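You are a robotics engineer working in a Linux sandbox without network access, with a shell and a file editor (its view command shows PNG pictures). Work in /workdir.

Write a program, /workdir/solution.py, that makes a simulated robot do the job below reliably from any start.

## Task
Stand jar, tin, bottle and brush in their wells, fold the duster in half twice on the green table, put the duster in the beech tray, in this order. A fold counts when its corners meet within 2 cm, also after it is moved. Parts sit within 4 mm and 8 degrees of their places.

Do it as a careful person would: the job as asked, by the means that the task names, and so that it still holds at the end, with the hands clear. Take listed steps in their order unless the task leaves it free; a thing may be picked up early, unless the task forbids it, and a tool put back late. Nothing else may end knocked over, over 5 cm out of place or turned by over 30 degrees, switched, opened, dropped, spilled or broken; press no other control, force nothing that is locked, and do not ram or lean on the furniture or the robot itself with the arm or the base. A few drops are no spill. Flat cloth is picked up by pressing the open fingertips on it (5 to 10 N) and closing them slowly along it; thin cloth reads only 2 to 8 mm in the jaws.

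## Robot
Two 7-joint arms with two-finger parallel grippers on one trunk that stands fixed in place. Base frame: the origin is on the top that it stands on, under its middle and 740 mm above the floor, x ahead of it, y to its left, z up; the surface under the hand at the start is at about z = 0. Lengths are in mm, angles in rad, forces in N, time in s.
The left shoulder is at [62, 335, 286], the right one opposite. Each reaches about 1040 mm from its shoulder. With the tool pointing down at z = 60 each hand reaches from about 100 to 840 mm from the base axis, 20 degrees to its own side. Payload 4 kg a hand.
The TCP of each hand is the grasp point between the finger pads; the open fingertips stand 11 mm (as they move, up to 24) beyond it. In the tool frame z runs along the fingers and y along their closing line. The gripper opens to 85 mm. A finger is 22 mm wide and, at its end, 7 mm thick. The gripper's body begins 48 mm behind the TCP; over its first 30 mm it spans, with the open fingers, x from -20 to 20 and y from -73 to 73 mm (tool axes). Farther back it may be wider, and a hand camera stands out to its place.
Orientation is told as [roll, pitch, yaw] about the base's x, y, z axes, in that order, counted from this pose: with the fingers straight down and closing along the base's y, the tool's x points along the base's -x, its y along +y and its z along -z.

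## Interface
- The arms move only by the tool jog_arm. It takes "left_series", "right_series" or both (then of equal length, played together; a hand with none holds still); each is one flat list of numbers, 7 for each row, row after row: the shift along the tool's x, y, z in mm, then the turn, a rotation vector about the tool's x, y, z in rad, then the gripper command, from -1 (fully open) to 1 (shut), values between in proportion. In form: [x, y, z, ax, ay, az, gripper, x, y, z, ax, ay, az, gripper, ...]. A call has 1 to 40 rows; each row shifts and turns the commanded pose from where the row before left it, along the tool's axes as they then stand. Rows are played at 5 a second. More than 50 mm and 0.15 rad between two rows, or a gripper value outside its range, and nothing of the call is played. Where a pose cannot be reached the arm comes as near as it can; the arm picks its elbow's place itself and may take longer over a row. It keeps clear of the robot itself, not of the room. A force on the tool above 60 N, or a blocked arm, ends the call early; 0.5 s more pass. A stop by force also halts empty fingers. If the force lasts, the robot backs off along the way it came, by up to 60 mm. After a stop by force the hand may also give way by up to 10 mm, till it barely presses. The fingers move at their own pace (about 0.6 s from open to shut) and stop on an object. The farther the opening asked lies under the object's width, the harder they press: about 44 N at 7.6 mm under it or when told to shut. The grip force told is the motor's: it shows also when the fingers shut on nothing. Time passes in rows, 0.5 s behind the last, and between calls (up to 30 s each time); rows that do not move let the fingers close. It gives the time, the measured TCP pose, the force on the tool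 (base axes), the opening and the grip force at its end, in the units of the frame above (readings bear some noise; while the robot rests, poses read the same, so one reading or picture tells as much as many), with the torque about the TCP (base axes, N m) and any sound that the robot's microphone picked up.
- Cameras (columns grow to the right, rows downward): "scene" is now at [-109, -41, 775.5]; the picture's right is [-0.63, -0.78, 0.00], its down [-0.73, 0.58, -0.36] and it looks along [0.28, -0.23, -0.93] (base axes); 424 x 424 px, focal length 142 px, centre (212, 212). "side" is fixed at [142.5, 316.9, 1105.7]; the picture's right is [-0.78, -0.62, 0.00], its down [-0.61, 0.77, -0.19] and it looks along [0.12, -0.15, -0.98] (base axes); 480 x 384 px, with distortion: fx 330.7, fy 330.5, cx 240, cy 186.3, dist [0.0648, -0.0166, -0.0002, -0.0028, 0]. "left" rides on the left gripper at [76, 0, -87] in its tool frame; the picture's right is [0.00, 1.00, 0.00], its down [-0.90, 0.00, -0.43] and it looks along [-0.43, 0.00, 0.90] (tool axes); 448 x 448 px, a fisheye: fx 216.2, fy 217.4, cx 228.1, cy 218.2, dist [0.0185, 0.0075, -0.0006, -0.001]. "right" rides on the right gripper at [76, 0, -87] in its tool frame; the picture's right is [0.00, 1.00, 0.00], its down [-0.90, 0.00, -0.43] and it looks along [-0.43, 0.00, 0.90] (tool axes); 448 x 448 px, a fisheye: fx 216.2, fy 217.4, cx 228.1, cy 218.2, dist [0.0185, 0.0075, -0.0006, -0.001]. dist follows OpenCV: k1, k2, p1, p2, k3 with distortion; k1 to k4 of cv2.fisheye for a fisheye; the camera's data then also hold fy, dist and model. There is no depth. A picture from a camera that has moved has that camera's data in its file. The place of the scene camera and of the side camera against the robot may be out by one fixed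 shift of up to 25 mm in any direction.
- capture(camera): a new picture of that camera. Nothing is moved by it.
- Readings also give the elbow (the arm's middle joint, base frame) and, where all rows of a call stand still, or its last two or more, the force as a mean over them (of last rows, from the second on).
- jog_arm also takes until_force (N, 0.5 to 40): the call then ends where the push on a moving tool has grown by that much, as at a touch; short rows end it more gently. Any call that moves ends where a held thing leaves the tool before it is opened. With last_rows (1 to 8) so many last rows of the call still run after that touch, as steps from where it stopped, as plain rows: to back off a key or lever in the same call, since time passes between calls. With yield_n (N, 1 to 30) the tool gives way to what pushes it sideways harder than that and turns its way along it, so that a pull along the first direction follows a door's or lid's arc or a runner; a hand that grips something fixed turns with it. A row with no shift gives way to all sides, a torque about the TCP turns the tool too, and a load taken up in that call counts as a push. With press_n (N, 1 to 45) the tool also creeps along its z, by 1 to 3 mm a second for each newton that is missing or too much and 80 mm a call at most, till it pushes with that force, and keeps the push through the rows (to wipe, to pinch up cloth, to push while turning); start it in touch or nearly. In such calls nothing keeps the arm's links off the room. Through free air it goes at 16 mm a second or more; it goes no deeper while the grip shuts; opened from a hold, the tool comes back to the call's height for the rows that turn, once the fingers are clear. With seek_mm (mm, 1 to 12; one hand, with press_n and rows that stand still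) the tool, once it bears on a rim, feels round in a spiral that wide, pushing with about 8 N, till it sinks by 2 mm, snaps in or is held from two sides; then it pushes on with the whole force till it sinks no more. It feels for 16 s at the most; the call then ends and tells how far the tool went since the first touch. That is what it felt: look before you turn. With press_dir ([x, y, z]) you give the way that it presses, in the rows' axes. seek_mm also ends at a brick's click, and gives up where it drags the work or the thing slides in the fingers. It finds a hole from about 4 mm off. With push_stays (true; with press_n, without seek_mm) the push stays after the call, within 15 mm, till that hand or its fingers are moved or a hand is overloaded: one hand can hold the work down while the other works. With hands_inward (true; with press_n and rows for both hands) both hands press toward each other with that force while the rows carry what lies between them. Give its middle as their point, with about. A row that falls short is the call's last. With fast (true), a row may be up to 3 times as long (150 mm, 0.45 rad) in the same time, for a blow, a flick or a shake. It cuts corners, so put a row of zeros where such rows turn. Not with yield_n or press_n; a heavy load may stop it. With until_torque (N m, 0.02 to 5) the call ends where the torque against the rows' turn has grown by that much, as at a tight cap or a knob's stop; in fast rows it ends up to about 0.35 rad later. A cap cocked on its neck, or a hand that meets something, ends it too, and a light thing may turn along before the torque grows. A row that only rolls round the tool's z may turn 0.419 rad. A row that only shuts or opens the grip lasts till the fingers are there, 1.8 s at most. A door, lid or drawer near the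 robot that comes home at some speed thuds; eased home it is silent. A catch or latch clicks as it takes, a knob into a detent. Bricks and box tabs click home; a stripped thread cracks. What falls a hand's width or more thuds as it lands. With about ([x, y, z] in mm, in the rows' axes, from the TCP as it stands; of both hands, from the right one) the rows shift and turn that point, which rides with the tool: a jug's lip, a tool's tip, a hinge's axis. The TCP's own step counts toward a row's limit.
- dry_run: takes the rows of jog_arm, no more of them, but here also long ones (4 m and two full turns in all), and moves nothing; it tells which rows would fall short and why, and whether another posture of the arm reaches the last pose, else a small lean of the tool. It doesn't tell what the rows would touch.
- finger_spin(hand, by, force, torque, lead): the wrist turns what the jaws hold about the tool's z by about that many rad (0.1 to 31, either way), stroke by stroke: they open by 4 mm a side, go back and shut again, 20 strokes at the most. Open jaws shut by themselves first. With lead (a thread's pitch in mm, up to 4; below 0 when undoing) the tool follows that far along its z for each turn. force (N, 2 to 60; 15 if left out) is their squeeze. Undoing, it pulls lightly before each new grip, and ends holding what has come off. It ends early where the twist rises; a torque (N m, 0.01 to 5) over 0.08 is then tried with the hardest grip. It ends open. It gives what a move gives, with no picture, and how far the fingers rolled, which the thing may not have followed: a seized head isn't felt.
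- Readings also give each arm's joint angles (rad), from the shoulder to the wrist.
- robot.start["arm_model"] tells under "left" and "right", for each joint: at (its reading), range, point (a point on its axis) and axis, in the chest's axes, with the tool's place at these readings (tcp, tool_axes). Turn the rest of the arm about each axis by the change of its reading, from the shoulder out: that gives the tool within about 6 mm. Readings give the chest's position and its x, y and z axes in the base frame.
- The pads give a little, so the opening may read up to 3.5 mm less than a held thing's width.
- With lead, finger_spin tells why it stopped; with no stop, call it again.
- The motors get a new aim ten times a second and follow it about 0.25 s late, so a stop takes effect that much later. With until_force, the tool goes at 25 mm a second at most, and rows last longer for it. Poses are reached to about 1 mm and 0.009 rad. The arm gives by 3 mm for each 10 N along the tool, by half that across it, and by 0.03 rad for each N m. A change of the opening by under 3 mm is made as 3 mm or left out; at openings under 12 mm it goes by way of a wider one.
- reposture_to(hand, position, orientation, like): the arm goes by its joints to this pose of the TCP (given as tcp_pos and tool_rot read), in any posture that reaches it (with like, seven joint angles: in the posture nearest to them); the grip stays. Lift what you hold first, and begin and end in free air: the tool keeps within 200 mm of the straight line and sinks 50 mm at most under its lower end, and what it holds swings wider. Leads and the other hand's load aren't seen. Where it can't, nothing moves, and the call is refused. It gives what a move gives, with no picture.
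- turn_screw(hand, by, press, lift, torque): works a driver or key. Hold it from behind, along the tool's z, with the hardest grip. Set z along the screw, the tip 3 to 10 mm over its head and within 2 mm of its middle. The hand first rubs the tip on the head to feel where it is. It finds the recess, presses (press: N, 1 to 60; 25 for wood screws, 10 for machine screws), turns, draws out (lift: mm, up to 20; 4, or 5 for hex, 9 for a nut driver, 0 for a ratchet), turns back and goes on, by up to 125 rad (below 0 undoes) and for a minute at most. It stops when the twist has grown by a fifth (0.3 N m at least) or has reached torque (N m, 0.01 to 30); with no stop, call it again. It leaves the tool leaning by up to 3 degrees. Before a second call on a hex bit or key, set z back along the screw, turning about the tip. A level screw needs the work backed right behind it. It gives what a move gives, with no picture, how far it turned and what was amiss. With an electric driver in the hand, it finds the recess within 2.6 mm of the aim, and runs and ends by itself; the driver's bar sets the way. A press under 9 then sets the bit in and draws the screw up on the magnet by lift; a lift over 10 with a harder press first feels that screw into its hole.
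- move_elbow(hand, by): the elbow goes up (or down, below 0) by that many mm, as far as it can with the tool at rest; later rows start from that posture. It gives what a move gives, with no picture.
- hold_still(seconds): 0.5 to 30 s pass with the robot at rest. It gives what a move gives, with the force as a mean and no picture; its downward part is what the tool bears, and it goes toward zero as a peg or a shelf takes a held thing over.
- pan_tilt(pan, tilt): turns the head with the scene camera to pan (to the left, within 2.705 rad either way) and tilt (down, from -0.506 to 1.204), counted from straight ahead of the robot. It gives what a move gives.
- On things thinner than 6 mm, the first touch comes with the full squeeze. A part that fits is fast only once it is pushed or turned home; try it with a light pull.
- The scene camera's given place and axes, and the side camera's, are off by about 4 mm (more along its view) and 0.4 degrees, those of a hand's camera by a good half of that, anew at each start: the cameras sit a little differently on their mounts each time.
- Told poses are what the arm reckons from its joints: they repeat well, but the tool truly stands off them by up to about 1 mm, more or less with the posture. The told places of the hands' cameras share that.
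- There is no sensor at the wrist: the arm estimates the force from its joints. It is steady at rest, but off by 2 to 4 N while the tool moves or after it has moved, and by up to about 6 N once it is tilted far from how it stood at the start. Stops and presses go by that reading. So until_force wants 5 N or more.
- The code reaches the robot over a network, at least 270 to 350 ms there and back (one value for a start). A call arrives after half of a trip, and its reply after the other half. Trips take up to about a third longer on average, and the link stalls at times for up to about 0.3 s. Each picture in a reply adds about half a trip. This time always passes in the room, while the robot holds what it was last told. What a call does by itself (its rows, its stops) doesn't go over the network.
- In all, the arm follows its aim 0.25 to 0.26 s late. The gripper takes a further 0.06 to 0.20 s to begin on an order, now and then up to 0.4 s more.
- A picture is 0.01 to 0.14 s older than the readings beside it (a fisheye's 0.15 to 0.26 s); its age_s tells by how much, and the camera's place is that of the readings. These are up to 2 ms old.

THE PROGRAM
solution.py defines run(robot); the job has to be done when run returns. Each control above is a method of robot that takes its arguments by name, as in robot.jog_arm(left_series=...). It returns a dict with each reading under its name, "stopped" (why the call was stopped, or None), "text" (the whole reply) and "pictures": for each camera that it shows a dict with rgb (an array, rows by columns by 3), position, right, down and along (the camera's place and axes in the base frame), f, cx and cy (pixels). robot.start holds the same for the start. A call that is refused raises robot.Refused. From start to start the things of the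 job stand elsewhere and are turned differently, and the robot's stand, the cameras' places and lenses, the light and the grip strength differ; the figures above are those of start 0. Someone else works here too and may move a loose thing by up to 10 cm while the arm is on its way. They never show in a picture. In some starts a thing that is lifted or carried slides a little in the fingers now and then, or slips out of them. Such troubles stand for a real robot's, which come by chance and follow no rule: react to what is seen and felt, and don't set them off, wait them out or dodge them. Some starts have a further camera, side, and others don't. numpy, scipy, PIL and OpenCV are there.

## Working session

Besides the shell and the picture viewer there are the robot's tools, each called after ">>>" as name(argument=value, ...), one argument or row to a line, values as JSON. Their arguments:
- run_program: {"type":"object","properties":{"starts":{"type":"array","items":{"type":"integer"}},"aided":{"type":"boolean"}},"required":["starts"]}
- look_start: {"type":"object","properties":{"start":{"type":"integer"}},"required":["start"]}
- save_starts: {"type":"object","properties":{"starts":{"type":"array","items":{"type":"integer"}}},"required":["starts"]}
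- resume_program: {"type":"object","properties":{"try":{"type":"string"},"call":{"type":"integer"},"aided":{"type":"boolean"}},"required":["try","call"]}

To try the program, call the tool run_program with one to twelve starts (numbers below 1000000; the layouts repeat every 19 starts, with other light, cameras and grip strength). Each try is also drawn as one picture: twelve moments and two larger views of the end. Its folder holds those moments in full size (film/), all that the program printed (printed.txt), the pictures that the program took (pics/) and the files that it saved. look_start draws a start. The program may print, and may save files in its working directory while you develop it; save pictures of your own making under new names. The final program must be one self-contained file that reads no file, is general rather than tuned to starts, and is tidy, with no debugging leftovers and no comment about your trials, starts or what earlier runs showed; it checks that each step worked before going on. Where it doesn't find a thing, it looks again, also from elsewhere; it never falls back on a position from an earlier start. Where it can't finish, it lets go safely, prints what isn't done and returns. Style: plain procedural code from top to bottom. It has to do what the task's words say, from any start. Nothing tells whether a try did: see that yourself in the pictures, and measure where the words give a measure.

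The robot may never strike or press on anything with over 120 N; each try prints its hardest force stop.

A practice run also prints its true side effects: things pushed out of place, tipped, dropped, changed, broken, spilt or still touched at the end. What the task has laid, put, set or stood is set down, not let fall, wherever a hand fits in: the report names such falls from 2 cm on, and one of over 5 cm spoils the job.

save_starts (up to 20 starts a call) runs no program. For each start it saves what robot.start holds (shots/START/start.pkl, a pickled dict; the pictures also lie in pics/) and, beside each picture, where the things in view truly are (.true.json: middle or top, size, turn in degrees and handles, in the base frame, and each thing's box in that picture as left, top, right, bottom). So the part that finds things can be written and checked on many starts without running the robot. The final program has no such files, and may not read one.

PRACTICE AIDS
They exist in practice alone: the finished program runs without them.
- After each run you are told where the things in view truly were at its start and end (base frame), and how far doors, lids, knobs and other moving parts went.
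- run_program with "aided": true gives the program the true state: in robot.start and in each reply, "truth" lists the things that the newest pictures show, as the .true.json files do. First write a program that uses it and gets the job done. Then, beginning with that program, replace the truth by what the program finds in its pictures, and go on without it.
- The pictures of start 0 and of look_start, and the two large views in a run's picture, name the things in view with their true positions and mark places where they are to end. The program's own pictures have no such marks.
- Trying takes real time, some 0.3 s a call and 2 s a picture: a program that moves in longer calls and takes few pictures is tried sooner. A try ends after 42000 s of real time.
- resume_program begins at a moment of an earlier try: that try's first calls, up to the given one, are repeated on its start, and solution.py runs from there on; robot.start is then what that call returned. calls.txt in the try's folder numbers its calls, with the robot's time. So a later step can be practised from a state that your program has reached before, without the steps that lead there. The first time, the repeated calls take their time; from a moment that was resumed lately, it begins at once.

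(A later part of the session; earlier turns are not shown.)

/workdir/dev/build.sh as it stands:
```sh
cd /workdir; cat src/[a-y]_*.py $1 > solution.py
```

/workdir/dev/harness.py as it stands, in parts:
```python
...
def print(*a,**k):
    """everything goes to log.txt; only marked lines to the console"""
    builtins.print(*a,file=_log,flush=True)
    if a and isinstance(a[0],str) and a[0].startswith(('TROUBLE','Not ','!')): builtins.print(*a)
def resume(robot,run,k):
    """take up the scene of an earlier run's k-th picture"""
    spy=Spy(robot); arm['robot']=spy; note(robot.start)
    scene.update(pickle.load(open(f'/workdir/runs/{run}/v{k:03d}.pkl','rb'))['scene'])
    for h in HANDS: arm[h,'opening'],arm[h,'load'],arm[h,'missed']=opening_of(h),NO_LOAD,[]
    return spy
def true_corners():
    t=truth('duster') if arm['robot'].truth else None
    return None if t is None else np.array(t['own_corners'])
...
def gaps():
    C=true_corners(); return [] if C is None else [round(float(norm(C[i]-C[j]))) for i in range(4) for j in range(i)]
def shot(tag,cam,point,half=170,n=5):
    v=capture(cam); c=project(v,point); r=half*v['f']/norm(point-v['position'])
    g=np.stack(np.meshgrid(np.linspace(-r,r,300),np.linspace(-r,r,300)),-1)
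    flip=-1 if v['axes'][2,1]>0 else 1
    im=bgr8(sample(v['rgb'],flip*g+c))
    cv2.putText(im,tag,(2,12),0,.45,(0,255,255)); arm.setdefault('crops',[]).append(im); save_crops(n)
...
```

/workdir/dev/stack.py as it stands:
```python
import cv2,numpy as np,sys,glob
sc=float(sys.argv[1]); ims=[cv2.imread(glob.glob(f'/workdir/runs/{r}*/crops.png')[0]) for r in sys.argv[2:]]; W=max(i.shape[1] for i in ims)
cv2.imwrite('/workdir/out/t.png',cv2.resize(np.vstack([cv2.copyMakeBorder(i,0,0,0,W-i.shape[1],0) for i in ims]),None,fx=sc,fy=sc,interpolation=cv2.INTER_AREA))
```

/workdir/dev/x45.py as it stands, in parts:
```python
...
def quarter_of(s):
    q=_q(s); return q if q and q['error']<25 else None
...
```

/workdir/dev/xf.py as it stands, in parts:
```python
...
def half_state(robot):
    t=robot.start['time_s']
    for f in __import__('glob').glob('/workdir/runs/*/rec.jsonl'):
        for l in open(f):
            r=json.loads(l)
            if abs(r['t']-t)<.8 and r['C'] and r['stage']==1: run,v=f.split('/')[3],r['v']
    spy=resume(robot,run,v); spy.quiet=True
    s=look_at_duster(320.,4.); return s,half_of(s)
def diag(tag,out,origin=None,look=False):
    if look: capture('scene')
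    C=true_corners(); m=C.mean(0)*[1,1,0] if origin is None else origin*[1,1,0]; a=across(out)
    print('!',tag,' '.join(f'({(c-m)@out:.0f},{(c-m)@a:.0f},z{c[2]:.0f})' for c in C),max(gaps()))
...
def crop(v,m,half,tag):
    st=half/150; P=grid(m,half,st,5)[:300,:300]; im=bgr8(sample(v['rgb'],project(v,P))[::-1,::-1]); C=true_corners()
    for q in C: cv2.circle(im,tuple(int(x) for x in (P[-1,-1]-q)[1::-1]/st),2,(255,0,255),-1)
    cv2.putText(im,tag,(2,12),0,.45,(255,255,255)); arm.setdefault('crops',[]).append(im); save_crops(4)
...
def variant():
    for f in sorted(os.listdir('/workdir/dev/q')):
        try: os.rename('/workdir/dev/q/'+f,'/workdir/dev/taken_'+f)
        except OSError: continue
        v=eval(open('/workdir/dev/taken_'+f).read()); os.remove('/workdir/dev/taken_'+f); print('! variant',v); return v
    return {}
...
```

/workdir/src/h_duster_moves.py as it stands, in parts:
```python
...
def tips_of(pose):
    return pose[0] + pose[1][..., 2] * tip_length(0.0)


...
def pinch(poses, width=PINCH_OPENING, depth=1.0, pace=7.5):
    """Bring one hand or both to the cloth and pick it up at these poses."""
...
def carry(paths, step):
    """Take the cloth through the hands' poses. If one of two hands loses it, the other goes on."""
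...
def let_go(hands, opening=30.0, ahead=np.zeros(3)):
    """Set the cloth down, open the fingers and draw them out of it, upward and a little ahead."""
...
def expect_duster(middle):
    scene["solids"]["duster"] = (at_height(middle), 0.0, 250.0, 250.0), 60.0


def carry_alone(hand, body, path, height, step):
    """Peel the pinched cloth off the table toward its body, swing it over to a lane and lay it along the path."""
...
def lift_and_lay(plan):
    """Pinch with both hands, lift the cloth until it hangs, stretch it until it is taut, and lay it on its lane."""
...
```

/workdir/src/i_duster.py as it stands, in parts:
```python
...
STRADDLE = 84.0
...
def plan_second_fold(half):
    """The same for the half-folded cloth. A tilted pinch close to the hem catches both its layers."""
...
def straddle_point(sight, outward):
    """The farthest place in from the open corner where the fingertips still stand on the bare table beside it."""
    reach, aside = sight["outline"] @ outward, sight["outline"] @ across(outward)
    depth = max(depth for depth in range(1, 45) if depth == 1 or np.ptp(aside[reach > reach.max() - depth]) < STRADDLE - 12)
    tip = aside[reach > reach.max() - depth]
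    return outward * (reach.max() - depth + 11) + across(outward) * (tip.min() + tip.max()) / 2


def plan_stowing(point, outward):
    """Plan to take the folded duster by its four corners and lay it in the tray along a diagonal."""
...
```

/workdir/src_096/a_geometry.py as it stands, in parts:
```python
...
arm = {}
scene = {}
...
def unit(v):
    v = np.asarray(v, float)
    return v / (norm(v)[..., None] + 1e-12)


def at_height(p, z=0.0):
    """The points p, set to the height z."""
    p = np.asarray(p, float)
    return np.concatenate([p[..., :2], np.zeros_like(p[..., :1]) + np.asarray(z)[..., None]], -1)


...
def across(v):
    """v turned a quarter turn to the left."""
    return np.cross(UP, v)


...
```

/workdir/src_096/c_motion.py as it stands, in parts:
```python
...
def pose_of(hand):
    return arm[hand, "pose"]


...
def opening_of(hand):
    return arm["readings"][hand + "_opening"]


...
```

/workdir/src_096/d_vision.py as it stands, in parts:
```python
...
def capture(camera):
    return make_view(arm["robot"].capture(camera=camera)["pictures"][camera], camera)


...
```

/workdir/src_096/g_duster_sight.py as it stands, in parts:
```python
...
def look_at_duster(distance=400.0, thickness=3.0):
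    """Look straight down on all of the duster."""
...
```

```bash
cd /workdir; cat dev/xf.py; echo ------; cat dev/x40.py; echo ------; cat dev/x45.py; echo ------; cat dev/xc.py | head -120
```

```text
def trace(tag,w):
    capture('scene'); C=true_corners(); m=np.mean([tips_of(pose_of(h)) for h in HANDS],0); a=across(w)
    print('!',tag,f'z{m[2]:.0f}',' '.join(f'({(c-m)@w:.0f},{(c-m)@a:.0f},z{c[2]:.0f})' for c in C),[opening_of(h) for h in HANDS])
def set_curve(style,stations):
    global LAY_CURVE
    st=np.array(stations,float); style['run']=-st[0,0]; LAY_CURVE=np.c_[st[:,0]/st[0,0],st[:,1]/style['hang']]
def traced_lay(plan,marks=(),pace=22,pics=True):
    def stations(first,last,span):
        slack=plan["lines"][first:last]*(plan["span"]-span)/2
        return {h:(p[0][first:last]-SIDE[h]*slack,p[1][first:last]) for h,p in plan["paths"].items()}
    w=plan['way']; n=len(plan['lines']); mid=lambda:np.mean([tips_of(pose_of(h)) for h in HANDS],0)
    pinch(plan["take"],plan["opening"],plan.get('depth',1.0),plan.get('pace',7.5)); span=min(span_of(plan["take"]),plan["span"])
    carry(stations(0,1,span),plan["step"]); span=plan['span'] if span>plan['span']-5 else span
    w0=across(plan['lines'][0])*np.sign(across(plan['lines'][-1])@w); trace('top',w0)
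    if pics: shot('top','left',mid()-UP*70,130,4); shot('top','right',mid()-UP*70,130,4)
    carry(stations(1,6,span),plan["step"]); last=6
    for k in list(marks)+[n-5]:
        if 5+k>last: carry(stations(last,5+k,span),pace); last=5+k
        trace(f'st{k}',w)
    expect_duster(plan["middle"]); let_go(HANDS,plan["release"],w*max(plan["lead"],0)); s=look_at_duster(240.,6.)
    C=true_corners(); m=C.mean(0); a=across(w); print('! end',' '.join(f'({(c-m)@w:.0f},{(c-m)@a:.0f},z{c[2]:.0f})' for c in C),max(gaps()))
    closeup(s['box'][0],'end',dist=250,half=130); closeup(m,'corner',dist=150,half=50,slant=.7,side=angle_of(m-s['box'][0])); save_crops(4)
    return s
def half_state(robot):
    t=robot.start['time_s']
    for f in __import__('glob').glob('/workdir/runs/*/rec.jsonl'):
        for l in open(f):
            r=json.loads(l)
            if abs(r['t']-t)<.8 and r['C'] and r['stage']==1: run,v=f.split('/')[3],r['v']
    spy=resume(robot,run,v); spy.quiet=True
    s=look_at_duster(320.,4.); return s,half_of(s)
def diag(tag,out,origin=None,look=False):
    if look: capture('scene')
    C=true_corners(); m=C.mean(0)*[1,1,0] if origin is None else origin*[1,1,0]; a=across(out)
    print('!',tag,' '.join(f'({(c-m)@out:.0f},{(c-m)@a:.0f},z{c[2]:.0f})' for c in C),max(gaps()))
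def settle(s,curve,lean=0.,depth=3.,width=84.,release=50.,marks=(),inset=0.,top=200.,lead=.3,pace=20):
    q=quarter_of(s); out=q['closed'] if q else arm['out']; arm['out']=out
    p=straddle_point(s,out)-out*inset
    c,hand,spin,take=min(straddling(p,out),key=lambda o:o[0]+norm(lean_of(o[3][1])))
    pinch({hand:take},width,depth,4.); f=angle_of(out)+spin
    up=np.array([(-15,60),(-60,120),(-110,top-25),(curve[0][0],top)],float)
    carry({hand:holding(hand,at_height(p+out*up[:,:1],up[:,1]),f,out*lean*np.array([.4,.8,1,1])[:,None])},20); diag(f'air {arm["lifted"]}',out,tips_of(pose_of(hand)),True); shot('air',hand,tips_of(pose_of(hand))-UP*70-out*40,130,4)
    st=np.array(curve,float); path=holding(hand,at_height(p+out*st[:,:1],st[:,1]),f,out*np.linspace(lean,max(lean,lead),len(st))[:,None]); last=0
    for k in [*marks,len(st)]:
        carry({hand:(path[0][last:k],path[1][last:k])},pace); last=k
        if k<len(st): diag(f' st{k}',out,tips_of(pose_of(hand)),True)
    expect_duster(p-out*90); let_go([hand],release,out*max(lean,lead)*1.2); s=look_at_duster(240.,6.); diag(f'settled {s["area"]:.2f}',out)
    m=s['box'][0]; crop(s['view'],m,130,'end'); return s
def crop(v,m,half,tag):
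    st=half/150; P=grid(m,half,st,5)[:300,:300]; im=bgr8(sample(v['rgb'],project(v,P))[::-1,::-1]); C=true_corners()
    for q in C: cv2.circle(im,tuple(int(x) for x in (P[-1,-1]-q)[1::-1]/st),2,(255,0,255),-1)
    cv2.putText(im,tag,(2,12),0,.45,(255,255,255)); arm.setdefault('crops',[]).append(im); save_crops(4)
def fold2(half):
    set_curve(SECOND_FOLD,[(-250,180),(-235,150),(-170,122),(-120,100),(-65,55),(-20,20),(0,11)])
    plan=plan_second_fold(half); lift_and_lay(plan); s=look_at_duster(240.,6.); q=quarter_of(s); diag('folded',q['closed']); crop(s['view'],s['box'][0],130,'folded'); return s
import os
def variant():
    for f in sorted(os.listdir('/workdir/dev/q')):
        try: os.rename('/workdir/dev/q/'+f,'/workdir/dev/taken_'+f)
        except OSError: continue
        v=eval(open('/workdir/dev/taken_'+f).read()); os.remove('/workdir/dev/taken_'+f); print('! variant',v); return v
    return {}
def state_of(robot,stage):
    t=robot.start['time_s']
    for f in sorted(__import__('glob').glob('/workdir/runs/*/rec.jsonl')):
        for l in open(f):
            r=json.loads(l)
            if abs(r['t']-t)<.8 and r['C'] and r['stage']==stage and norm(np.array(r['C'])-np.array(arm.get('C0',r['C']))).max()<3: run,v=f.split('/')[3],r['v']
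    spy=resume(robot,run,v); spy.quiet=True
------
def run(robot):
    spy=Spy(robot); spy.quiet=True
    try:
        begin(spy); stand_in_wells(); OUT.append(f'I{arm["readings"]["time_s"]:.0f}')
        for h in HANDS: calibrate(h)
        clock('items'); fold_and_stow()
    except Trouble as t: print('TROUBLE',t)
    except Enough: OUT.append('cap')
    except Exception: print('TROUBLE',traceback.format_exc()[-600:])
    print('!',' '.join(OUT))
------
import random
RNG=random.Random()
def rel_c(way,origin,look=True):
    if look: capture('scene')
    C=true_corners()
    return None if C is None else np.c_[(C-origin)@way,(C-origin)@across(way),C[:,2]].round().astype(int).tolist()
def g3(C): C=np.array(C); return round(max(norm(a-b) for a in C for b in C))
def touch(hand,point,f,L,w,stroke=np.zeros(3),ease=1.):
    P=lambda z,x=0:tip_pose(at_height(point+stroke*x,z+TRAY_FLOOR),tool_axes(f,L),w)
    go(hand,P(60),opening=w,lowest=60.); move(hand,P(22)); move(hand,P(-2),until_force=8); z=pose_of(hand)[0][2]-P(0)[0][2]
    jog({hand:([P(z+ease,k/4) for k in range(5)] if norm(stroke) else [])+[P(z+h,1) for h in (4,15,60,110)]})
def views_of(tag,D,way,tray,slants=True):
    s=look_at_duster(240.,6.); E=dict(tag=tag,v=arm['robot'].k,area=round(s['area'],3),C=rel_c(way,tray,False)); D['states'].append(E)
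    reach=s['outline']@way; tip=s['outline'][reach>reach.max()-4].mean(0)
    if slants:
        E['sl']=[]
        for sg in (-1,1):
            try: look_at(tip+UP*10-way*10,150,slant=.6,side=angle_of(way)+sg*1.4); E['sl'].append(arm['robot'].k)
            except Trouble: pass
    return s,tip
def stow(sight,quarter):
    global STRADDLE,STOWING
    out=unit(quarter['ways'].sum(0)); tray=scene['solids']['tray'][0][0]; first=None
    for n in range(REPS):
        V=dict(bite=RNG.choice((30,36)),low=RNG.choice((12,18,32)),lead=RNG.choice((0.,.25,.5)),release=RNG.choice((22.,50.)),ahead=RNG.choice((0.,.4)),curve=RNG.choice('AB'),order=RNG.choice(('ps','sp')))
        bite=V['bite']; STRADDLE=2*bite+12; point=straddle_point(sight,out); W=min(2*bite+14,84.); d=36-bite
        st=np.array(dict(A=[(-225,235),(-195,200),(-135,150),(-60,105),(10,62),(50,42),(84,0)],B=[(-255,235),(-230,200),(-165,128),(-90,75),(-10,48),(45,36),(84,0)])[V['curve']],float)
        st+=np.c_[np.r_[0,0,0,0,.3,.7,1]*d,np.r_[1,1,1,1,.7,.3,0]*d]; st[-1,1]=V['low']; STOWING=st
        if first is None:
            first=plan=plan_stowing(point,out); arm['plan']=plan; take=plan['take']
            if plan['cost']>8: raise Trouble('no way to the tray')
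        hand,way=first['hand'],first['way']; f=facing_of(first['path'][1][0]); tips=at_height(tray+way*st[:,:1],st[:,1])
        path=holding(hand,tips,f,way*np.linspace(0,V['lead'],len(tips))[:,None])
        if n: take=pinching(hand,point,f); take=tip_pose(at_height(point,TRAY_FLOOR),take[1])
        D=dict(V=V,n=n,t=arm['readings']['time_s'],before=rel_c(out,point),states=[],way=way.tolist(),tray=tray.tolist(),lean=float(lean_of(path[1][-1])@way),call=arm['robot'].n,room=float(138-(point-tray)@way))
        try:
            if n and D['room']<W/2+20: OUT.append('room'); return
            pinch({hand:take},W,8.,4.); D['gathered']=rel_c(out,tips_of(pose_of(hand))); D['open']=[opening_of(hand)]
            carry_alone(hand,point-out*150,path,300.+d,20.); D['laid']=rel_c(way,tips_of(pose_of(hand))); D['open'].append(opening_of(hand))
            expect_duster(tray); arm[hand,'opening']=V['release']
            jog({hand:[shifted(pose_of(hand),UP*r+way*V['ahead']*min(r,40)) for r in (0,0,0,8,28,60,110)]})
            sight,tip=views_of('end',D,way,tray)
            if g3(D['states'][-1]['C'])>60: return
            L=lean_of(holding(hand,at_height(tray,10),f)[1])
            for k,a in enumerate(V['order']):
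                if a=='p': touch(hand,tip-way*24,f,L,0.)
                else: touch(hand,tray-way*55,f,L,30.,-way*22)
                sight,tip=views_of(a,D,way,tray,k==1)
            out=way
        finally:
            open('stow.jsonl','a').write(json.dumps(D,default=float)+'\n'); OUT.append('s'+'/'.join(str(g3(E['C'])) for E in D['states'][::2]))
        if arm['readings']['time_s']>CAP: raise Enough
_stow=stow
def stow(sight,quarter):
    _stow(sight,quarter); raise Redo
class Redo(BaseException): pass
_fs=fold_and_stow
def fold_and_stow():
    while True:
        try: _fs()
        except Redo: pass
_q=quarter_of
def quarter_of(s):
    q=_q(s); return q if q and q['error']<25 else None
_record=record
def record(stage,sight,m,smoothed=False):
    _record(stage,sight,m)
    if stage==2 and arm.get('again'): OUT.append(f'a{len(arm["again"])}'); arm['again']=[]
REPS=4; CAP=1400
_run=run
def run(robot):
    global REPS
    if robot.start['time_s']<5: return _run(robot)
    spy=resume(robot,'062_start11',6); spy.quiet=True; REPS=2
    s=look_at_duster(240.,6.); _stow(s,quarter_of(s)); print('!',OUT)
------
def rel2(tag,hand,way):
    capture('scene'); C=true_corners()-tips_of(pose_of(hand)); a=across(way)
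    print('!',tag,' '.join(f'({c@way:.0f},{c@a:.0f},{c[2]:.0f})' for c in C),opening_of(hand))
def frame(robot,run='062_start11',k=6):
    spy=resume(robot,run,k); spy.quiet=True
    s=look_at_duster(240.,8.); q=quarter_of(s); C=true_corners(); m=s['box'][0]
    lay=np.array([-.5,-.87,0]); sp=-min(q['ways'],key=lambda w:w@lay); F=-max(q['ways'],key=lambda w:w@lay)
    return s,q,m,sp,F
def edge_carry(edge,out,inner,width,length,diag=False,tilt=.1,depth=-1.8,lead=.3,release=24.,land=0.,n=4):
    hand='left'; tray,angle=scene["solids"]["tray"][0][:2]; hang=length-inner*.6; point=edge-out*(inner-width/2); half=length/2
    st=np.array([(-half-80,hang+45),(-half-35,hang+28),(-half-8+land,hang+8),(-half+25+land,hang-14),(-half*.15,.55*hang),(half*.4,.24*hang),(half+6-inner*.7,18)])
    opts=[]
    for spin,way in itertools.product((-np.pi/2,np.pi/2),heading(angle+(np.arange(4)+.5*diag)*np.pi/2)):
        take=pinching(hand,point,angle_of(out)+spin,tilt*out); tips=at_height(tray+way*st[:,:1],st[:,1]); L=way*np.linspace(0,lead,len(tips))[:,None]
        path=holding(hand,tips,angle_of(way)+spin,L)
        opts.append((solo_cost(hand,take)+np.max(strain(hand,path))+.03*np.max(wrap(facing_of(path[1])-angle_of(tips-SHOULDER[hand]))**2)+2*norm(lean_of(path[1][-1])-L[-1])**2,take,path,way))
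    c,take,path,way=min(opts,key=lambda o:o[0])
    pinch({hand:take},width,depth); rel2(f'lifted {arm["shut"]}',hand,out); shot('lifted',hand,edge,70,n)
    body=edge-out*length*.6; height=hang+120; shares=np.array([0,.2,.5,.8,1]); start=tips_of(pose_of(hand))
    carry({hand:holding(hand,at_height(start+(body-start)*shares[:,None],np.linspace(start[2],height,5)),facing_of(pose_of(hand)[1]))},20); rel2('air',hand,out)
    above=holding(hand,at_height(tips_of(path)[0],height),facing_of(path[1][0]))
    travel(hand,above,lowest=min(above[0][2],pose_of(hand)[0][2]),step=30); rel2('there',hand,way); shot('there',hand,tips_of(pose_of(hand))-UP*70,120,n)
    carry({hand:path},20); rel2('laid',hand,way); shot('laid',hand,tray,120,n)
    expect_duster(tray); let_go([hand],release,way*lead*1.3); s=look_at_duster(240.,8.); rel2('end',hand,way); print('!',gaps()); closeup(tray,'end',dist=250,half=130); save_crops(n)
def trail_test(q,turns,h,L,n=4,logs=(),inner=40.,width=56.,spin=None,step=15.):
    "turns: list of (length, heading change) for the tips' path"
    hand='left'; d=q['closed']; tray,angle=scene["solids"]["tray"][0][:2]; hang=221-inner
    T=q['corner']-d*221; a=angle_of(d); P=[(T,a)]
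    for length,da in turns:
        m=max(1,round(max(length/20,abs(da)/.12)))
        for i in range(m): T=T+heading(a+da/m/2)*length/m; a+=da/m; P.append((T,a))
    way=max(heading(angle+(np.arange(4)+.5)*np.pi/2),key=lambda w:w@heading(a)); print('! end tips',T.round(),(tray-way*105).round(),round(math.degrees(a)),round(math.degrees(angle_of(way))))
    Ts=np.array([p[0] for p in P]); As=np.array([p[1] for p in P]); tips=at_height(Ts+heading(As)*L,h)
    if spin is None: spin=min((-np.pi/2,np.pi/2),key=lambda s:np.abs(wrap(As+s-angle_of(tips-SHOULDER[hand]))).max())
    take=pinching(hand,q['corner']-d*(inner-width/2),angle_of(d)+spin,.1*d)
    pinch({hand:take},width,-1.8); rel2(f'lifted {arm["shut"]}',hand,d)
    path=holding(hand,tips,As+spin); last=0
    for k in [int(f*len(P)) for f in logs]+[len(P)]:
        carry({hand:(path[0][last:k],path[1][last:k])},step); last=k; rel2(f'at {k}',hand,heading(As[k-1])); shot(f'{k}',hand,tips[k-1]*[1,1,.3]-heading(As[k-1])*50,140,n)
    end=at_height(tray+way*(118-inner),18); s=np.array([.35,.7,1]); z=np.array([.72,.38,0])
    ends=at_height(tips[-1]+(end-tips[-1])*s[:,None],18+(h-18)*z)
    carry({hand:holding(hand,ends,angle_of(way)+spin,way*.3*s[:,None])},step); rel2('laid',hand,way); shot('laid',hand,tray,130,n)
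    expect_duster(tray); let_go([hand],24.,way*.4); s=look_at_duster(240.,8.); print('!',gaps()); closeup(tray,'end',dist=250,half=130); save_crops(n)
def scoop(hand,edge,out,inner,width,spin,tilt0,tilt1,press,share=1.0):
    "inner finger stays (share=1) at `inner` from the edge; the outer one sweeps in on the table"
    def pose(o,h):
        t=tilt0+(tilt1-tilt0)*(1-o/width); axes=tool_axes(angle_of(out)+spin,out*t)
        mid=edge-out*inner+out*(o/2*share+width/2*(1-share))
        return tip_pose(at_height(mid,h+(o/2+7*(t>0))*abs(math.sin(t))),axes,o)
    approach({hand:pose(width,90)},width); move(hand,pose(width,25)); f0=arm['readings'][hand+'_contact_force'][2]
    jog({hand:[pose(width,-press)]*3},pressing=True); print('! press',arm['readings'][hand+'_contact_force'][2],f0,round(pose_of(hand)[0][2]-pose(width,0)[0][2],1))
    os=[*np.arange(width,0,-5.),0.,0.,0.]; k=len(os)*2//3
    for part in (os[:k],os[k:]):
        jog({hand:[pose(o,-press) for o in part]},{hand:part},pressing=True); print('! press',opening_of(hand),arm['readings'][hand+'_contact_force'][2],round(pose_of(hand)[0][2]-pose(opening_of(hand),0)[0][2],1))
        shot('closing',hand,edge-out*inner/2,60,4)
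    arm['shut']=[opening_of(hand)]
    jog({hand:[pose(0.,h) for h in (3,8,25)]})
def carry_test(edge,out,inner,length,diag,grab,lead=.3,release=24.,land=0.,n=4,side=0.,spins=(-np.pi/2,np.pi/2)):
    hand='left'; tray,angle=scene["solids"]["tray"][0][:2]; hang=length-inner*.8; half=length/2
    st=np.array([(-half-80,hang+45),(-half-35,hang+28),(-half-8+land,hang+8),(-half+25+land,hang-14),(-half*.15,.55*hang),(half*.3,.24*hang),(half-6-inner*.85,18)])
    opts=[]
    for spin,way in itertools.product(spins,heading(angle+(np.arange(4)+.5*diag)*np.pi/2)):
        take=pinching(hand,edge,angle_of(out)+spin); tips=at_height(tray+way*st[:,:1]+across(way)*side,st[:,1]); L=way*np.linspace(0,lead,len(tips))[:,None]
        path=holding(hand,tips,angle_of(way)+spin,L)
        opts.append((solo_cost(hand,take)+np.max(strain(hand,path))+.03*np.max(wrap(facing_of(path[1])-angle_of(tips-SHOULDER[hand]))**2)+2*norm(lean_of(path[1][-1])-L[-1])**2,spin,path,way))
    c,spin,path,way=min(opts,key=lambda o:o[0])
    grab(spin); rel2(f'lifted {arm["shut"]}',hand,out); shot('lifted',hand,edge,70,n)
    body=edge-out*length*.7; height=hang+120; shares=np.array([0,.2,.5,.8,1]); start=tips_of(pose_of(hand))
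    carry({hand:holding(hand,at_height(start+(body-start)*shares[:,None],np.linspace(start[2],height,5)),facing_of(pose_of(hand)[1]))},20); rel2('air',hand,out); shot('air',hand,tips_of(pose_of(hand))-UP*70,120,n)
    above=holding(hand,at_height(tips_of(path)[0],height),facing_of(path[1][0]))
    travel(hand,above,lowest=min(above[0][2],pose_of(hand)[0][2]),step=30); rel2('there',hand,way); shot('there',hand,tips_of(pose_of(hand))-UP*70,120,n)
    carry({hand:path},20); rel2('laid',hand,way); shot('laid',hand,tray,120,n)
    expect_duster(tray); let_go([hand],release,way*lead*1.3); s=look_at_duster(240.,8.); rel2('end',hand,way); print('!',gaps()); closeup(tray,'end',dist=250,half=130); save_crops(n)
def straddle(hand,mid,facing,width,press,lean=np.zeros(3),rate=4.):
    def pose(o,h): return over(tip_pose(at_height(mid),tool_axes(facing,lean)),h,o)
    approach({hand:pose(width,90)},width); move(hand,pose(width,25))
    jog({hand:[pose(width,-press)]*3},pressing=True); print('! press',arm['readings'][hand+'_contact_force'][2],round(pose_of(hand)[0][2]-pose(width,0)[0][2],1)); shot('down',hand,mid,70,4)
    os=[*np.arange(width,0,-rate),0.,0.,0.]; k=len(os)//2
    for part in (os[:k],os[k:]):
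        jog({hand:[pose(o,-press) for o in part]},{hand:part},pressing=True); print('! press',opening_of(hand),arm['readings'][hand+'_contact_force'][2],round(pose_of(hand)[0][2]-pose(opening_of(hand),0)[0][2],1))
    shot('closed',hand,mid,70,4)
    arm['shut']=[opening_of(hand)]
    jog({hand:[pose(0.,h) for h in (3,8,25)]})
```

```bash
cd /workdir; cat dev/x44.py; cat dev/enq.py; sed -n 1,216p src/c_motion.py
```

```text
def held(tag,hand,way):
    capture('scene'); C=true_corners()-tips_of(pose_of(hand)); a=across(way)
    print('!',tag,' '.join(f'({c@way:.0f},{c@a:.0f},{c[2]:.0f})' for c in C),opening_of(hand))
def stow_v(s,q,V):
    global STRADDLE,STOWING
    bite=V.get('bite',36); STRADDLE=2*bite+12; out=unit(q['ways'].sum(0)); point=straddle_point(s,out); W=min(2*bite+16,84)
    st=np.array(V.get('curve',STOWING),float); d=36-bite
    if 'curve' not in V: st=st+np.c_[np.r_[0,0,0,0,.3,.7,1]*d,np.r_[1,1,1,1,.7,.3,0]*d]
    st[-1,1]=V.get('low',st[-1,1]); STOWING=st
    plan=plan_stowing(point,out)
    if 'spin' in V or 'lead' in V:
        hand,way=plan['hand'],plan['way']; tips=tips_of(plan['path']); f=facing_of(plan['path'][1][0])
        plan['path']=holding(hand,tips,f,way*np.linspace(V.get('lead0',0),V['lead'],len(tips))[:,None])
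    hand=plan['hand']; way=plan['way']; tray=scene['solids']['tray'][0][0]
    diag('quarter',out,point)
    pinch({hand:plan['take']},W,V.get('depth',8.),V.get('pace',4.)); held('gathered',hand,out)
    P=plan['path']; k=V.get('mark',3)
    carry_alone(hand,point-out*150,(P[0][:k],P[1][:k]),325.+d,20.)
    carry({hand:(P[0][k:],P[1][k:])},V.get('step',20.)); held('laid',hand,way)
    expect_duster(tray); let_go([hand],V.get('release',50.),way*V.get('ahead',.4)); s=look_at_duster(240.,6.); diag(f'end A{s["area"]:.2f}',way); crop(s['view'],tray,130,'end')
    m=true_corners().mean(0); closeup(m,'corner',dist=150,half=45,slant=.5,side=angle_of(way)+1.3); save_crops(5)
    f=facing_of(plan['path'][1][-1]); L=lean_of(plan['path'][1][-1])-way*.3; tip=at_height(m)
    for back,w0,w1,stroke in V.get('pats',()):
        P=lambda z,w,x=0:tip_pose(at_height(tip-way*(back-x),z+TRAY_FLOOR),tool_axes(f,L),w)
        go(hand,P(60,w0),opening=w0,lowest=60.); move(hand,P(25,w0)); move(hand,P(-2,w0),until_force=8); z=pose_of(hand)[0][2]-P(0,w0)[0][2]; F=arm['readings'][hand+'_contact_force'][2]
        if w1!=w0 or stroke: jog({hand:[P(z+V.get('ease',1),w0+(w1-w0)*k/4,stroke*k/4) for k in range(5)]},{hand:[w0+(w1-w0)*k/4 for k in range(5)]})
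        jog({hand:[P(z+h,w1,stroke) for h in (4,15,60,110)]}); diag(f'pat {back} z{z:.0f} F{F}',way,look=True)
        closeup(m,f'pat{back}',dist=150,half=45,slant=.5,side=angle_of(way)+1.3); save_crops(5)
def run(robot):
    V=variant()
    try:
        if abs(robot.start['time_s']-T11)<1:
            spy=resume(robot,'062_start11',6); spy.quiet=True
        else:
            s,half=half_state(robot); plan=plan_second_fold(half); lift_and_lay(plan); print('! fold',round(plan['cost'],1),plan['drag'],arm.get('again'),arm['lifted'])
        s=look_at_duster(240.,6.); q=quarter_of(s)
        if not q or max(gaps())>45: diag('bad',unit(true_corners().mean(0)-s['box'][0])); crop(s['view'],s['box'][0],130,'bad'); return
        stow_v(s,q,V)
    except Trouble as t: print('TROUBLE',t)
T11=567.7
import sys,os,glob
for f in glob.glob('/workdir/dev/q/*'): os.remove(f)
for i,a in enumerate(sys.argv[1:]): open(f'/workdir/dev/q/{i:02d}','w').write('dict('+a+')')


# ---------------------------------------------------------------- motion

def note(reply):
    """Keep the readings of a reply."""
    arm["readings"] = reply
    for hand in HANDS:
        axes = Rotation.from_euler("xyz", reply[hand + "_tool_rot"]).as_matrix() @ TOOL_DOWN
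        arm[hand, "pose"] = np.array(reply[hand + "_tcp_pos"], float), axes
    return reply


def pose_of(hand):
    return arm[hand, "pose"]


def aim_of(hand):
    """The pose from which the next row counts: it differs from the true one while the hand presses."""
    return arm.get((hand, "aim"), pose_of(hand))


def opening_of(hand):
    return arm["readings"][hand + "_opening"]


def shifted(pose, shift):
    return pose[0] + shift, pose[1]


def rows_along(paths, openings, step):
    """Cut the hands' paths into rows of equal number."""
    rows = {hand: [] for hand in paths}
    now = {hand: aim_of(hand) + (arm[hand, "opening"],) for hand in paths}
    for index in range(len(next(iter(paths.values())))):
        goal = {hand: tuple(paths[hand][index]) + (openings[hand][index],) for hand in paths}
        turns = {hand: turn_between(now[hand][1], goal[hand][1]) for hand in paths}
        count = max(max(1, math.ceil(norm(goal[hand][0] - now[hand][0]) / step), math.ceil(norm(turns[hand]) / 0.14))
                    for hand in paths)
        for hand in paths:
            for part in range(count):
                axes = now[hand][1] @ turn(turns[hand] * part / count)
                opening = now[hand][2] + (goal[hand][2] - now[hand][2]) * (part + 1) / count
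                rows[hand].append([*((goal[hand][0] - now[hand][0]) / count @ axes), *(turns[hand] / count),
                                   np.clip(1 - opening / 42.5, -1, 1)])
        now = goal
    return rows


def jog(paths, openings=None, step=45.0, pressing=False, **options):
    """Take the hands through their lists of poses together. Tells whether they got to the end."""
    if openings is None:
        openings = {hand: [arm[hand, "opening"]] * len(paths[hand]) for hand in paths}
    rows = rows_along(paths, openings, step)
    arrived = True
    for first in range(0, len(next(iter(rows.values()))), 40):
        series = {hand + "_series": [float(v) for row in rows[hand][first:first + 40] for v in row] for hand in rows}
        reply = note(arm["robot"].jog_arm(**series, **options))
        for hand in rows:
            arm[hand, "opening"] = 42.5 * (1 - series[hand + "_series"][-1])
            arm.pop((hand, "aim"), None)
        if reply["stopped"] or "out of reach" in reply["text"]:
            arrived = False
            break
    if arrived and pressing:
        for hand in paths:
            arm[hand, "aim"] = tuple(paths[hand][-1])
    return arrived


def move(hand, *poses, opening=None, **options):
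    """Take one hand through these poses in straight lines."""
    opening = arm[hand, "opening"] if opening is None else opening
    arm[hand, "opening"] = opening
    return jog({hand: poses}, **options)


def set_opening(hand, opening, rows=1):
    """Open or shut a hand where it stands."""
    return move(hand, *[aim_of(hand)] * rows, opening=opening)


def to_polar(hand, pose):
    """A pose as seen from the arm's foot: bearing, radius, height, lean outward and sideways, spin."""
    offset = at_height(pose[0] - SHOULDER[hand])
    bearing, lean = angle_of(offset), lean_of(pose[1])
    return np.array([bearing, norm(offset), pose[0][2], lean @ heading(bearing), lean @ across(heading(bearing)),
                     wrap(facing_of(pose[1]) - bearing)])


def from_polar(hand, polar):
    bearing, radius, height, outward, sideways, spin = np.moveaxis(np.asarray(polar, float), -1, 0)
    way = heading(bearing)
    lean = way * outward[..., None] + across(way) * sideways[..., None]
    return at_height(SHOULDER[hand] + way * radius[..., None], height), tool_axes(bearing + spin, lean)


def polar_ends(hand, goal):
    """The present pose and the goal in polar terms, with the spins counted as the wrist joint counts them."""
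    start, end = to_polar(hand, aim_of(hand)), to_polar(hand, goal)
    present = -SIDE[hand] * arm["readings"][hand + "_joint angles"][6]
    start[5] = present + wrap(start[5] - present)
    wrist_bearing = angle_of(elbow_and_wrist(hand, goal)[1] - SHOULDER[hand])
    wanted = wrap(facing_of(goal[1]) - wrist_bearing)
    end[5] = wanted + wrap(end[5] - wanted)
    return start, end


def polar_path(hand, stations):
    """Poses along curves round the arm's foot through these polar stations."""
    polars = []
    for a, b in zip(stations, stations[1:]):
        positions, axes = from_polar(hand, np.linspace(a, b, 11))
        length = max(norm(np.diff(positions, axis=0)).max() / 44,
                     max(norm(turn_between(p, q)) for p, q in zip(axes, axes[1:])) / 0.135)
        polars += list(np.linspace(a, b, 1 + max(1, math.ceil(10 * length)))[1:])
    return from_polar(hand, np.array(polars))


def way_to(hand, goal, opening, lowest):
    """Poses along a low way to the goal that keeps the hand clear of everything, and what it holds over the table."""
    start, end = polar_ends(hand, goal)
    hull = np.concatenate([hand_hull(arm[hand, "opening"] if opening is None else opening), arm[hand, "load"]])
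    holding_something = len(arm[hand, "load"]) > 0 or arm[hand, "opening"] < 1
    ways = []
    for floor in (lowest, lowest + 25, lowest + 50, lowest + 80, lowest + 120):
        first, last = (np.r_[s[:2], max(s[2], floor), s[3:]] for s in (start, end))
        for radius, rise in ((None, 0), (300, 0), (400, 0), (520, 0), (300, 120), (400, 120), (520, 120)):
            between = [first + (last - first) * s for s in (0.2, 0.8) if radius]
            stations = [first, *(np.r_[s[0], radius, s[2] + rise, s[3:]] for s in between), last]
            path = polar_path(hand, [first] + stations)
            points = in_base(path, hull)
            cost = np.max(strain(hand, path) + tight(room_gap(hand, path), 15, 60)
                          + tight(arm_gap(hand, path, pose_of(OTHER[hand])), 25, 80)
                          + 3 * tight(np.minimum(things_gap(points), points[..., 2].min(-1)), 5, 16)
                          + holding_something * np.minimum(tight(-box_distance(path[0], scene["table"]), 0, 60), 1))
            ways.append((max(cost, 0.4) + 0.2 * bool(radius) + floor / 1000, stations))
            if cost < 0.4:
                break
    stations = min(ways, key=lambda way: way[0])[1]
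    return zip(*polar_path(hand, [start] + [s for s in stations if norm(s - start) > 0 and norm(s - end) > 0] + [end]))


def travel(hand, goal, opening=None, lowest=150.0, step=45.0):
    """Swing a hand to a pose. If a joint is at its end, sort the joints out and go on."""
    for attempt in range(3):
        if attempt or wrist_is_flipped(hand):
            sort_joints(hand)
        if move(hand, *way_to(hand, goal, opening, lowest), opening=opening, step=step):
            raise_elbow(hand, 130)
            return
        if arm["readings"]["stopped"]:
            break
    arm[hand, "missed"].append(goal)
    raise Trouble(f"the {hand} hand did not get there: {arm['readings']['stopped'] or 'out of reach'}")


def wrist_is_flipped(hand):
    twist, bend = arm["readings"][hand + "_joint angles"][4:6]
    return abs(twist) > 2.1 and bend < -0.3


def sort_joints(hand):
    """Bring the arm back to its usual posture, at a high pose with the wrist nearly straight, where that takes little room."""
    present = to_polar(hand, pose_of(hand))
    polars = np.array([[present[0] + swing, radius, 300, -lean, 0, np.clip(present[5], -1, 1)]
                       for swing in (0, -0.4, 0.4, -0.8, 0.8) for radius in range(380, 601, 20) for lean in np.arange(0.3, 1.2, 0.05)])
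    poses = from_polar(hand, polars)
    costs = (strain(hand, poses) + tight(room_gap(hand, poses), 60, 150) + 4 * np.abs(joint_angles(hand, poses)[:, 5] - 0.25)
             + tight(arm_gap(hand, poses, pose_of(OTHER[hand])), 60, 150) + 0.2 * np.abs(polars[:, 0] - present[0]))
    pose = from_polar(hand, polars[np.argmin(costs)])
    move(hand, *way_to(hand, pose, None, 250.0))
    print("sort", hand, arm["readings"][hand + "_joint angles"])  # DEBUG
    reposture(hand, pose)
    print("sorted", hand, arm["readings"][hand + "_joint angles"])  # DEBUG


def raise_elbow(hand, slack):
    """Bring the elbow back up if it has swung aside by more than `slack`."""
    stray = elbow_and_wrist(hand, pose_of(hand))[0] - arm["readings"][hand + "_elbow"]
    if norm(stray) > slack and stray[2] > 6:
        note(arm["robot"].move_elbow(hand=hand, by=float(stray[2])))


def reposture(hand, goal):
    """Go to a pose in free air by the joints, ending with the elbow up."""
    angles = Rotation.from_matrix(goal[1] @ TOOL_DOWN).as_euler("xyz")
    try:
        note(arm["robot"].reposture_to(hand=hand, position=goal[0].tolist(), orientation=angles.tolist(),
                                       like=joint_angles(hand, goal).tolist()))
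    except arm["robot"].Refused as refusal:
        raise Trouble(f"the {hand} hand cannot get there: {refusal}") from refusal
    arm.pop((hand, "aim"), None)


def choose_parks():
    """Give each arm a high pose on its own side that is out of the other's way."""
    scene["park"] = {}
    for hand in HANDS:
        bearings = SIDE[hand] * np.arange(1.6, -0.1, -0.1)
        poses = from_polar(hand, [[bearing, 300, 330, 0, 0, 0] for bearing in bearings])
        gaps = room_gap(hand, poses)
        best = int(np.argmax(gaps >= min(100, gaps.max())))
        scene["park"][hand] = poses[0][best], poses[1][best]


def park(hand):
    if norm(pose_of(hand)[0] - scene["park"][hand][0]) > 20:
        travel(hand, scene["park"][hand])
        raise_elbow(hand, 70)


def go(hand, goal, **options):
    """Travel to a pose with the other arm parked."""
    park(OTHER[hand])
    travel(hand, goal, **options)
```

```bash
cd /workdir; cat > dev/x47.py <<'E'
def held(tag,hand,way):
    capture('scene'); C=true_corners()-tips_of(pose_of(hand)); a=across(way)
    print('!',tag,' '.join(f'({c@way:.0f},{c@a:.0f},{c[2]:.0f})' for c in C),max(gaps()),opening_of(hand))
CURVES=dict(A=[(-235,240),(-205,205),(-135,145),(-60,100),(10,60),(55,35),(95,16)],
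            B=[(-260,240),(-235,200),(-170,130),(-90,75),(-10,48),(50,32),(95,16)],
            C=[(-330,235),(-305,190),(-250,140),(-190,85),(-130,50),(-40,42),(50,30),(95,16)])
def stow_closed(s,q,V):
    global STRADDLE,STOWING
    bite=V.get('bite',36); STRADDLE=2*bite+12; out=q['closed']; point=straddle_point(s,out); W=min(2*bite+16,84)
    STOWING=np.array(CURVES[V.get('curve','B')],float); STOWING[:2,1]+=36-bite; STOWING[-1,0]+=V.get('far',0)
    plan=plan_stowing(point,out); hand=plan['hand']; way=plan['way']; tray=scene['solids']['tray'][0][0]
    diag(f'quarter cost {plan["cost"]:.1f} way {way.round(1)}',-out,point)
    pinch({hand:plan['take']},W,V.get('depth',8.),V.get('pace',4.)); held('gathered',hand,out); shot('gathered',hand,point-out*60,130,4)
    P=plan['path']; last=1
    carry_alone(hand,point-out*V.get('peel',190),(P[0][:1],P[1][:1]),325.,20.); held('there',hand,way)
    for k in V.get('marks',(4,len(P[0]))):
        carry({hand:(P[0][last:k],P[1][last:k])},V.get('step',20.)); held(f'st{k}',hand,way); last=k; shot(f'st{k}',hand,at_height(tips_of(pose_of(hand))-way*80,30),140,4)
    expect_duster(tray); let_go([hand],V.get('release',50.),way*V.get('ahead',.2)); s=look_at_duster(240.,6.); diag(f'end A{s["area"]:.2f}',way); crop(s['view'],tray,130,'end')
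def run(robot):
    V=variant()
    try:
        if abs(robot.start['time_s']-T11)<1:
            spy=resume(robot,'062_start11',6); spy.quiet=True
        else:
            s,half=half_state(robot); plan=plan_second_fold(half); lift_and_lay(plan); print('! fold',round(plan['cost'],1),plan['drag'],arm.get('again'),arm['lifted'])
        s=look_at_duster(240.,6.); q=quarter_of(s)
        if not q or max(gaps())>45: diag('bad',unit(true_corners().mean(0)-s['box'][0])); crop(s['view'],s['box'][0],130,'bad'); return
        stow_closed(s,q,V)
    except Trouble as t: print('TROUBLE',t)
T11=567.7
E
sh dev/build.sh "dev/harness.py dev/xf.py dev/x47.py"; python3 -c "import solution"; python3 dev/enq.py "curve='B'" "curve='C'"
```

```text
(no output)
```

>>> resume_program(
  try="062_start11",
  call=197,
  aided=true,
)

```text
start 11: the program ran to its end; ended at 634 s after 24 calls; force stops 0; side effects: none; picture: runs/121_start11/film.png
truly, at the start (base frame, mm): oak holder middle [202.0, 147.0, 14.0], turned -98.0 degrees; beeswax jar middle [367.0, 343.0, 27.0], turned -50.0 degrees; polish tin middle [367.0, 101.0, 43.0], turned 75.0 degrees; oil bottle middle [447.0, 40.0, 15.0], turned -172.0 degrees; stubby brush middle [394.0, 178.0, 53.0], turned -104.0 degrees; duster middle [140.0, 775.0, 23.0], its own corners [[94.0, 778.0, 1.0], [145.0, 854.0, 5.0], [211.0, 844.0, 2.0], [98.0, 695.0, 4.0]], 17% lying open; green table top [115.0, 260.0, 0.0], turned 90.0 degrees; beech tray top [399.0, 795.0, 4.0], turned 92.0 degrees; polish board middle [389.0, 184.0, 4.0], turned 94.0 degrees; beech tray middle [399.0, 795.0, 13.0], turned 92.0 degrees
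truly, at the end (base frame, mm): oak holder middle [203.0, 147.0, 14.0], turned -98.0 degrees; beeswax jar middle [212.0, 215.0, 35.0], turned 76.0 degrees; polish tin middle [205.0, 161.0, 43.0], turned 111.0 degrees; oil bottle middle [198.0, 112.0, 50.0], turned 174.0 degrees; stubby brush middle [192.0, 69.0, 53.0], turned -82.0 degrees; duster middle [404.0, 802.0, 14.0], its own corners [[340.0, 719.0, 7.0], [361.0, 737.0, 6.0], [351.0, 711.0, 11.0], [348.0, 723.0, 18.0]], 25% lying open; green table top [115.0, 260.0, 0.0], turned 90.0 degrees; beech tray top [400.0, 796.0, 4.0], turned 92.0 degrees; beech tray middle [400.0, 796.0, 13.0], turned 92.0 degrees
! variant {'curve': 'B'}
! quarter cost 0.2 way [0.7 0.7 0. ] (194,-7,z1) (193,8,z1) (198,5,z6) (191,2,z18) 19
! gathered (-189,4,-16) (-186,-10,-16) (-192,-7,-11) (-185,-2,-4) 15 4.2
! there (-51,16,-174) (-58,-3,-148) (-79,-9,-152) (-79,-1,-143) 46 2.7
! st4 (-157,18,-75) (-143,-1,-72) (-171,-14,-75) (-167,-6,-73) 35 2.7
! st7 (-192,-12,-9) (-165,-15,-9) (-190,-24,-4) (-184,-14,3) 28 2.7
! end A0.24 (-9,5,z7) (18,2,z6) (-8,-9,z11) (-1,2,z18) 28
```

>>> resume_program(
  try="062_start11",
  call=197,
  aided=true,
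)

```text
start 11: the program ran to its end; ended at 635 s after 24 calls; force stops 0; side effects: none; picture: runs/122_start11/film.png
truly, at the start (base frame, mm): oak holder middle [202.0, 147.0, 14.0], turned -98.0 degrees; beeswax jar middle [367.0, 343.0, 27.0], turned -50.0 degrees; polish tin middle [367.0, 101.0, 43.0], turned 75.0 degrees; oil bottle middle [447.0, 40.0, 15.0], turned -172.0 degrees; stubby brush middle [394.0, 178.0, 53.0], turned -104.0 degrees; duster middle [140.0, 775.0, 23.0], its own corners [[94.0, 778.0, 1.0], [145.0, 854.0, 5.0], [211.0, 844.0, 2.0], [98.0, 695.0, 4.0]], 17% lying open; green table top [115.0, 260.0, 0.0], turned 90.0 degrees; beech tray top [399.0, 795.0, 4.0], turned 92.0 degrees; polish board middle [389.0, 184.0, 4.0], turned 94.0 degrees; beech tray middle [399.0, 795.0, 13.0], turned 92.0 degrees
truly, at the end (base frame, mm): oak holder middle [203.0, 147.0, 14.0], turned -98.0 degrees; beeswax jar middle [212.0, 215.0, 35.0], turned 76.0 degrees; polish tin middle [205.0, 161.0, 43.0], turned 111.0 degrees; oil bottle middle [198.0, 112.0, 50.0], turned 174.0 degrees; stubby brush middle [192.0, 69.0, 53.0], turned -82.0 degrees; duster middle [406.0, 796.0, 15.0], its own corners [[345.0, 709.0, 5.0], [373.0, 727.0, 6.0], [356.0, 704.0, 11.0], [353.0, 714.0, 20.0]], 24% lying open; green table top [115.0, 260.0, 0.0], turned 90.0 degrees; beech tray top [399.0, 796.0, 4.0], turned 92.0 degrees; beech tray middle [399.0, 796.0, 13.0], turned 92.0 degrees
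! variant {'curve': 'C'}
! quarter cost 0.2 way [0.7 0.7 0. ] (194,-7,z1) (193,8,z1) (198,5,z6) (191,2,z18) 19
! gathered (-189,3,-16) (-187,-11,-16) (-192,-7,-11) (-186,-2,-4) 15 3.0
! there (-67,5,-163) (-69,-3,-147) (-82,-3,-151) (-88,0,-142) 30 3.0
! st4 (-151,6,-84) (-134,-1,-83) (-161,-3,-84) (-160,-1,-82) 28 3.0
! st8 (-195,-21,-12) (-163,-29,-11) (-192,-33,-6) (-186,-24,3) 33 3.0
! end A0.23 (-11,5,z5) (21,-3,z6) (-7,-6,z11) (-2,3,z20) 33
```

```bash
cd /workdir; python3 dev/stack.py 1.0 121 122
```

```text
(no output)
```

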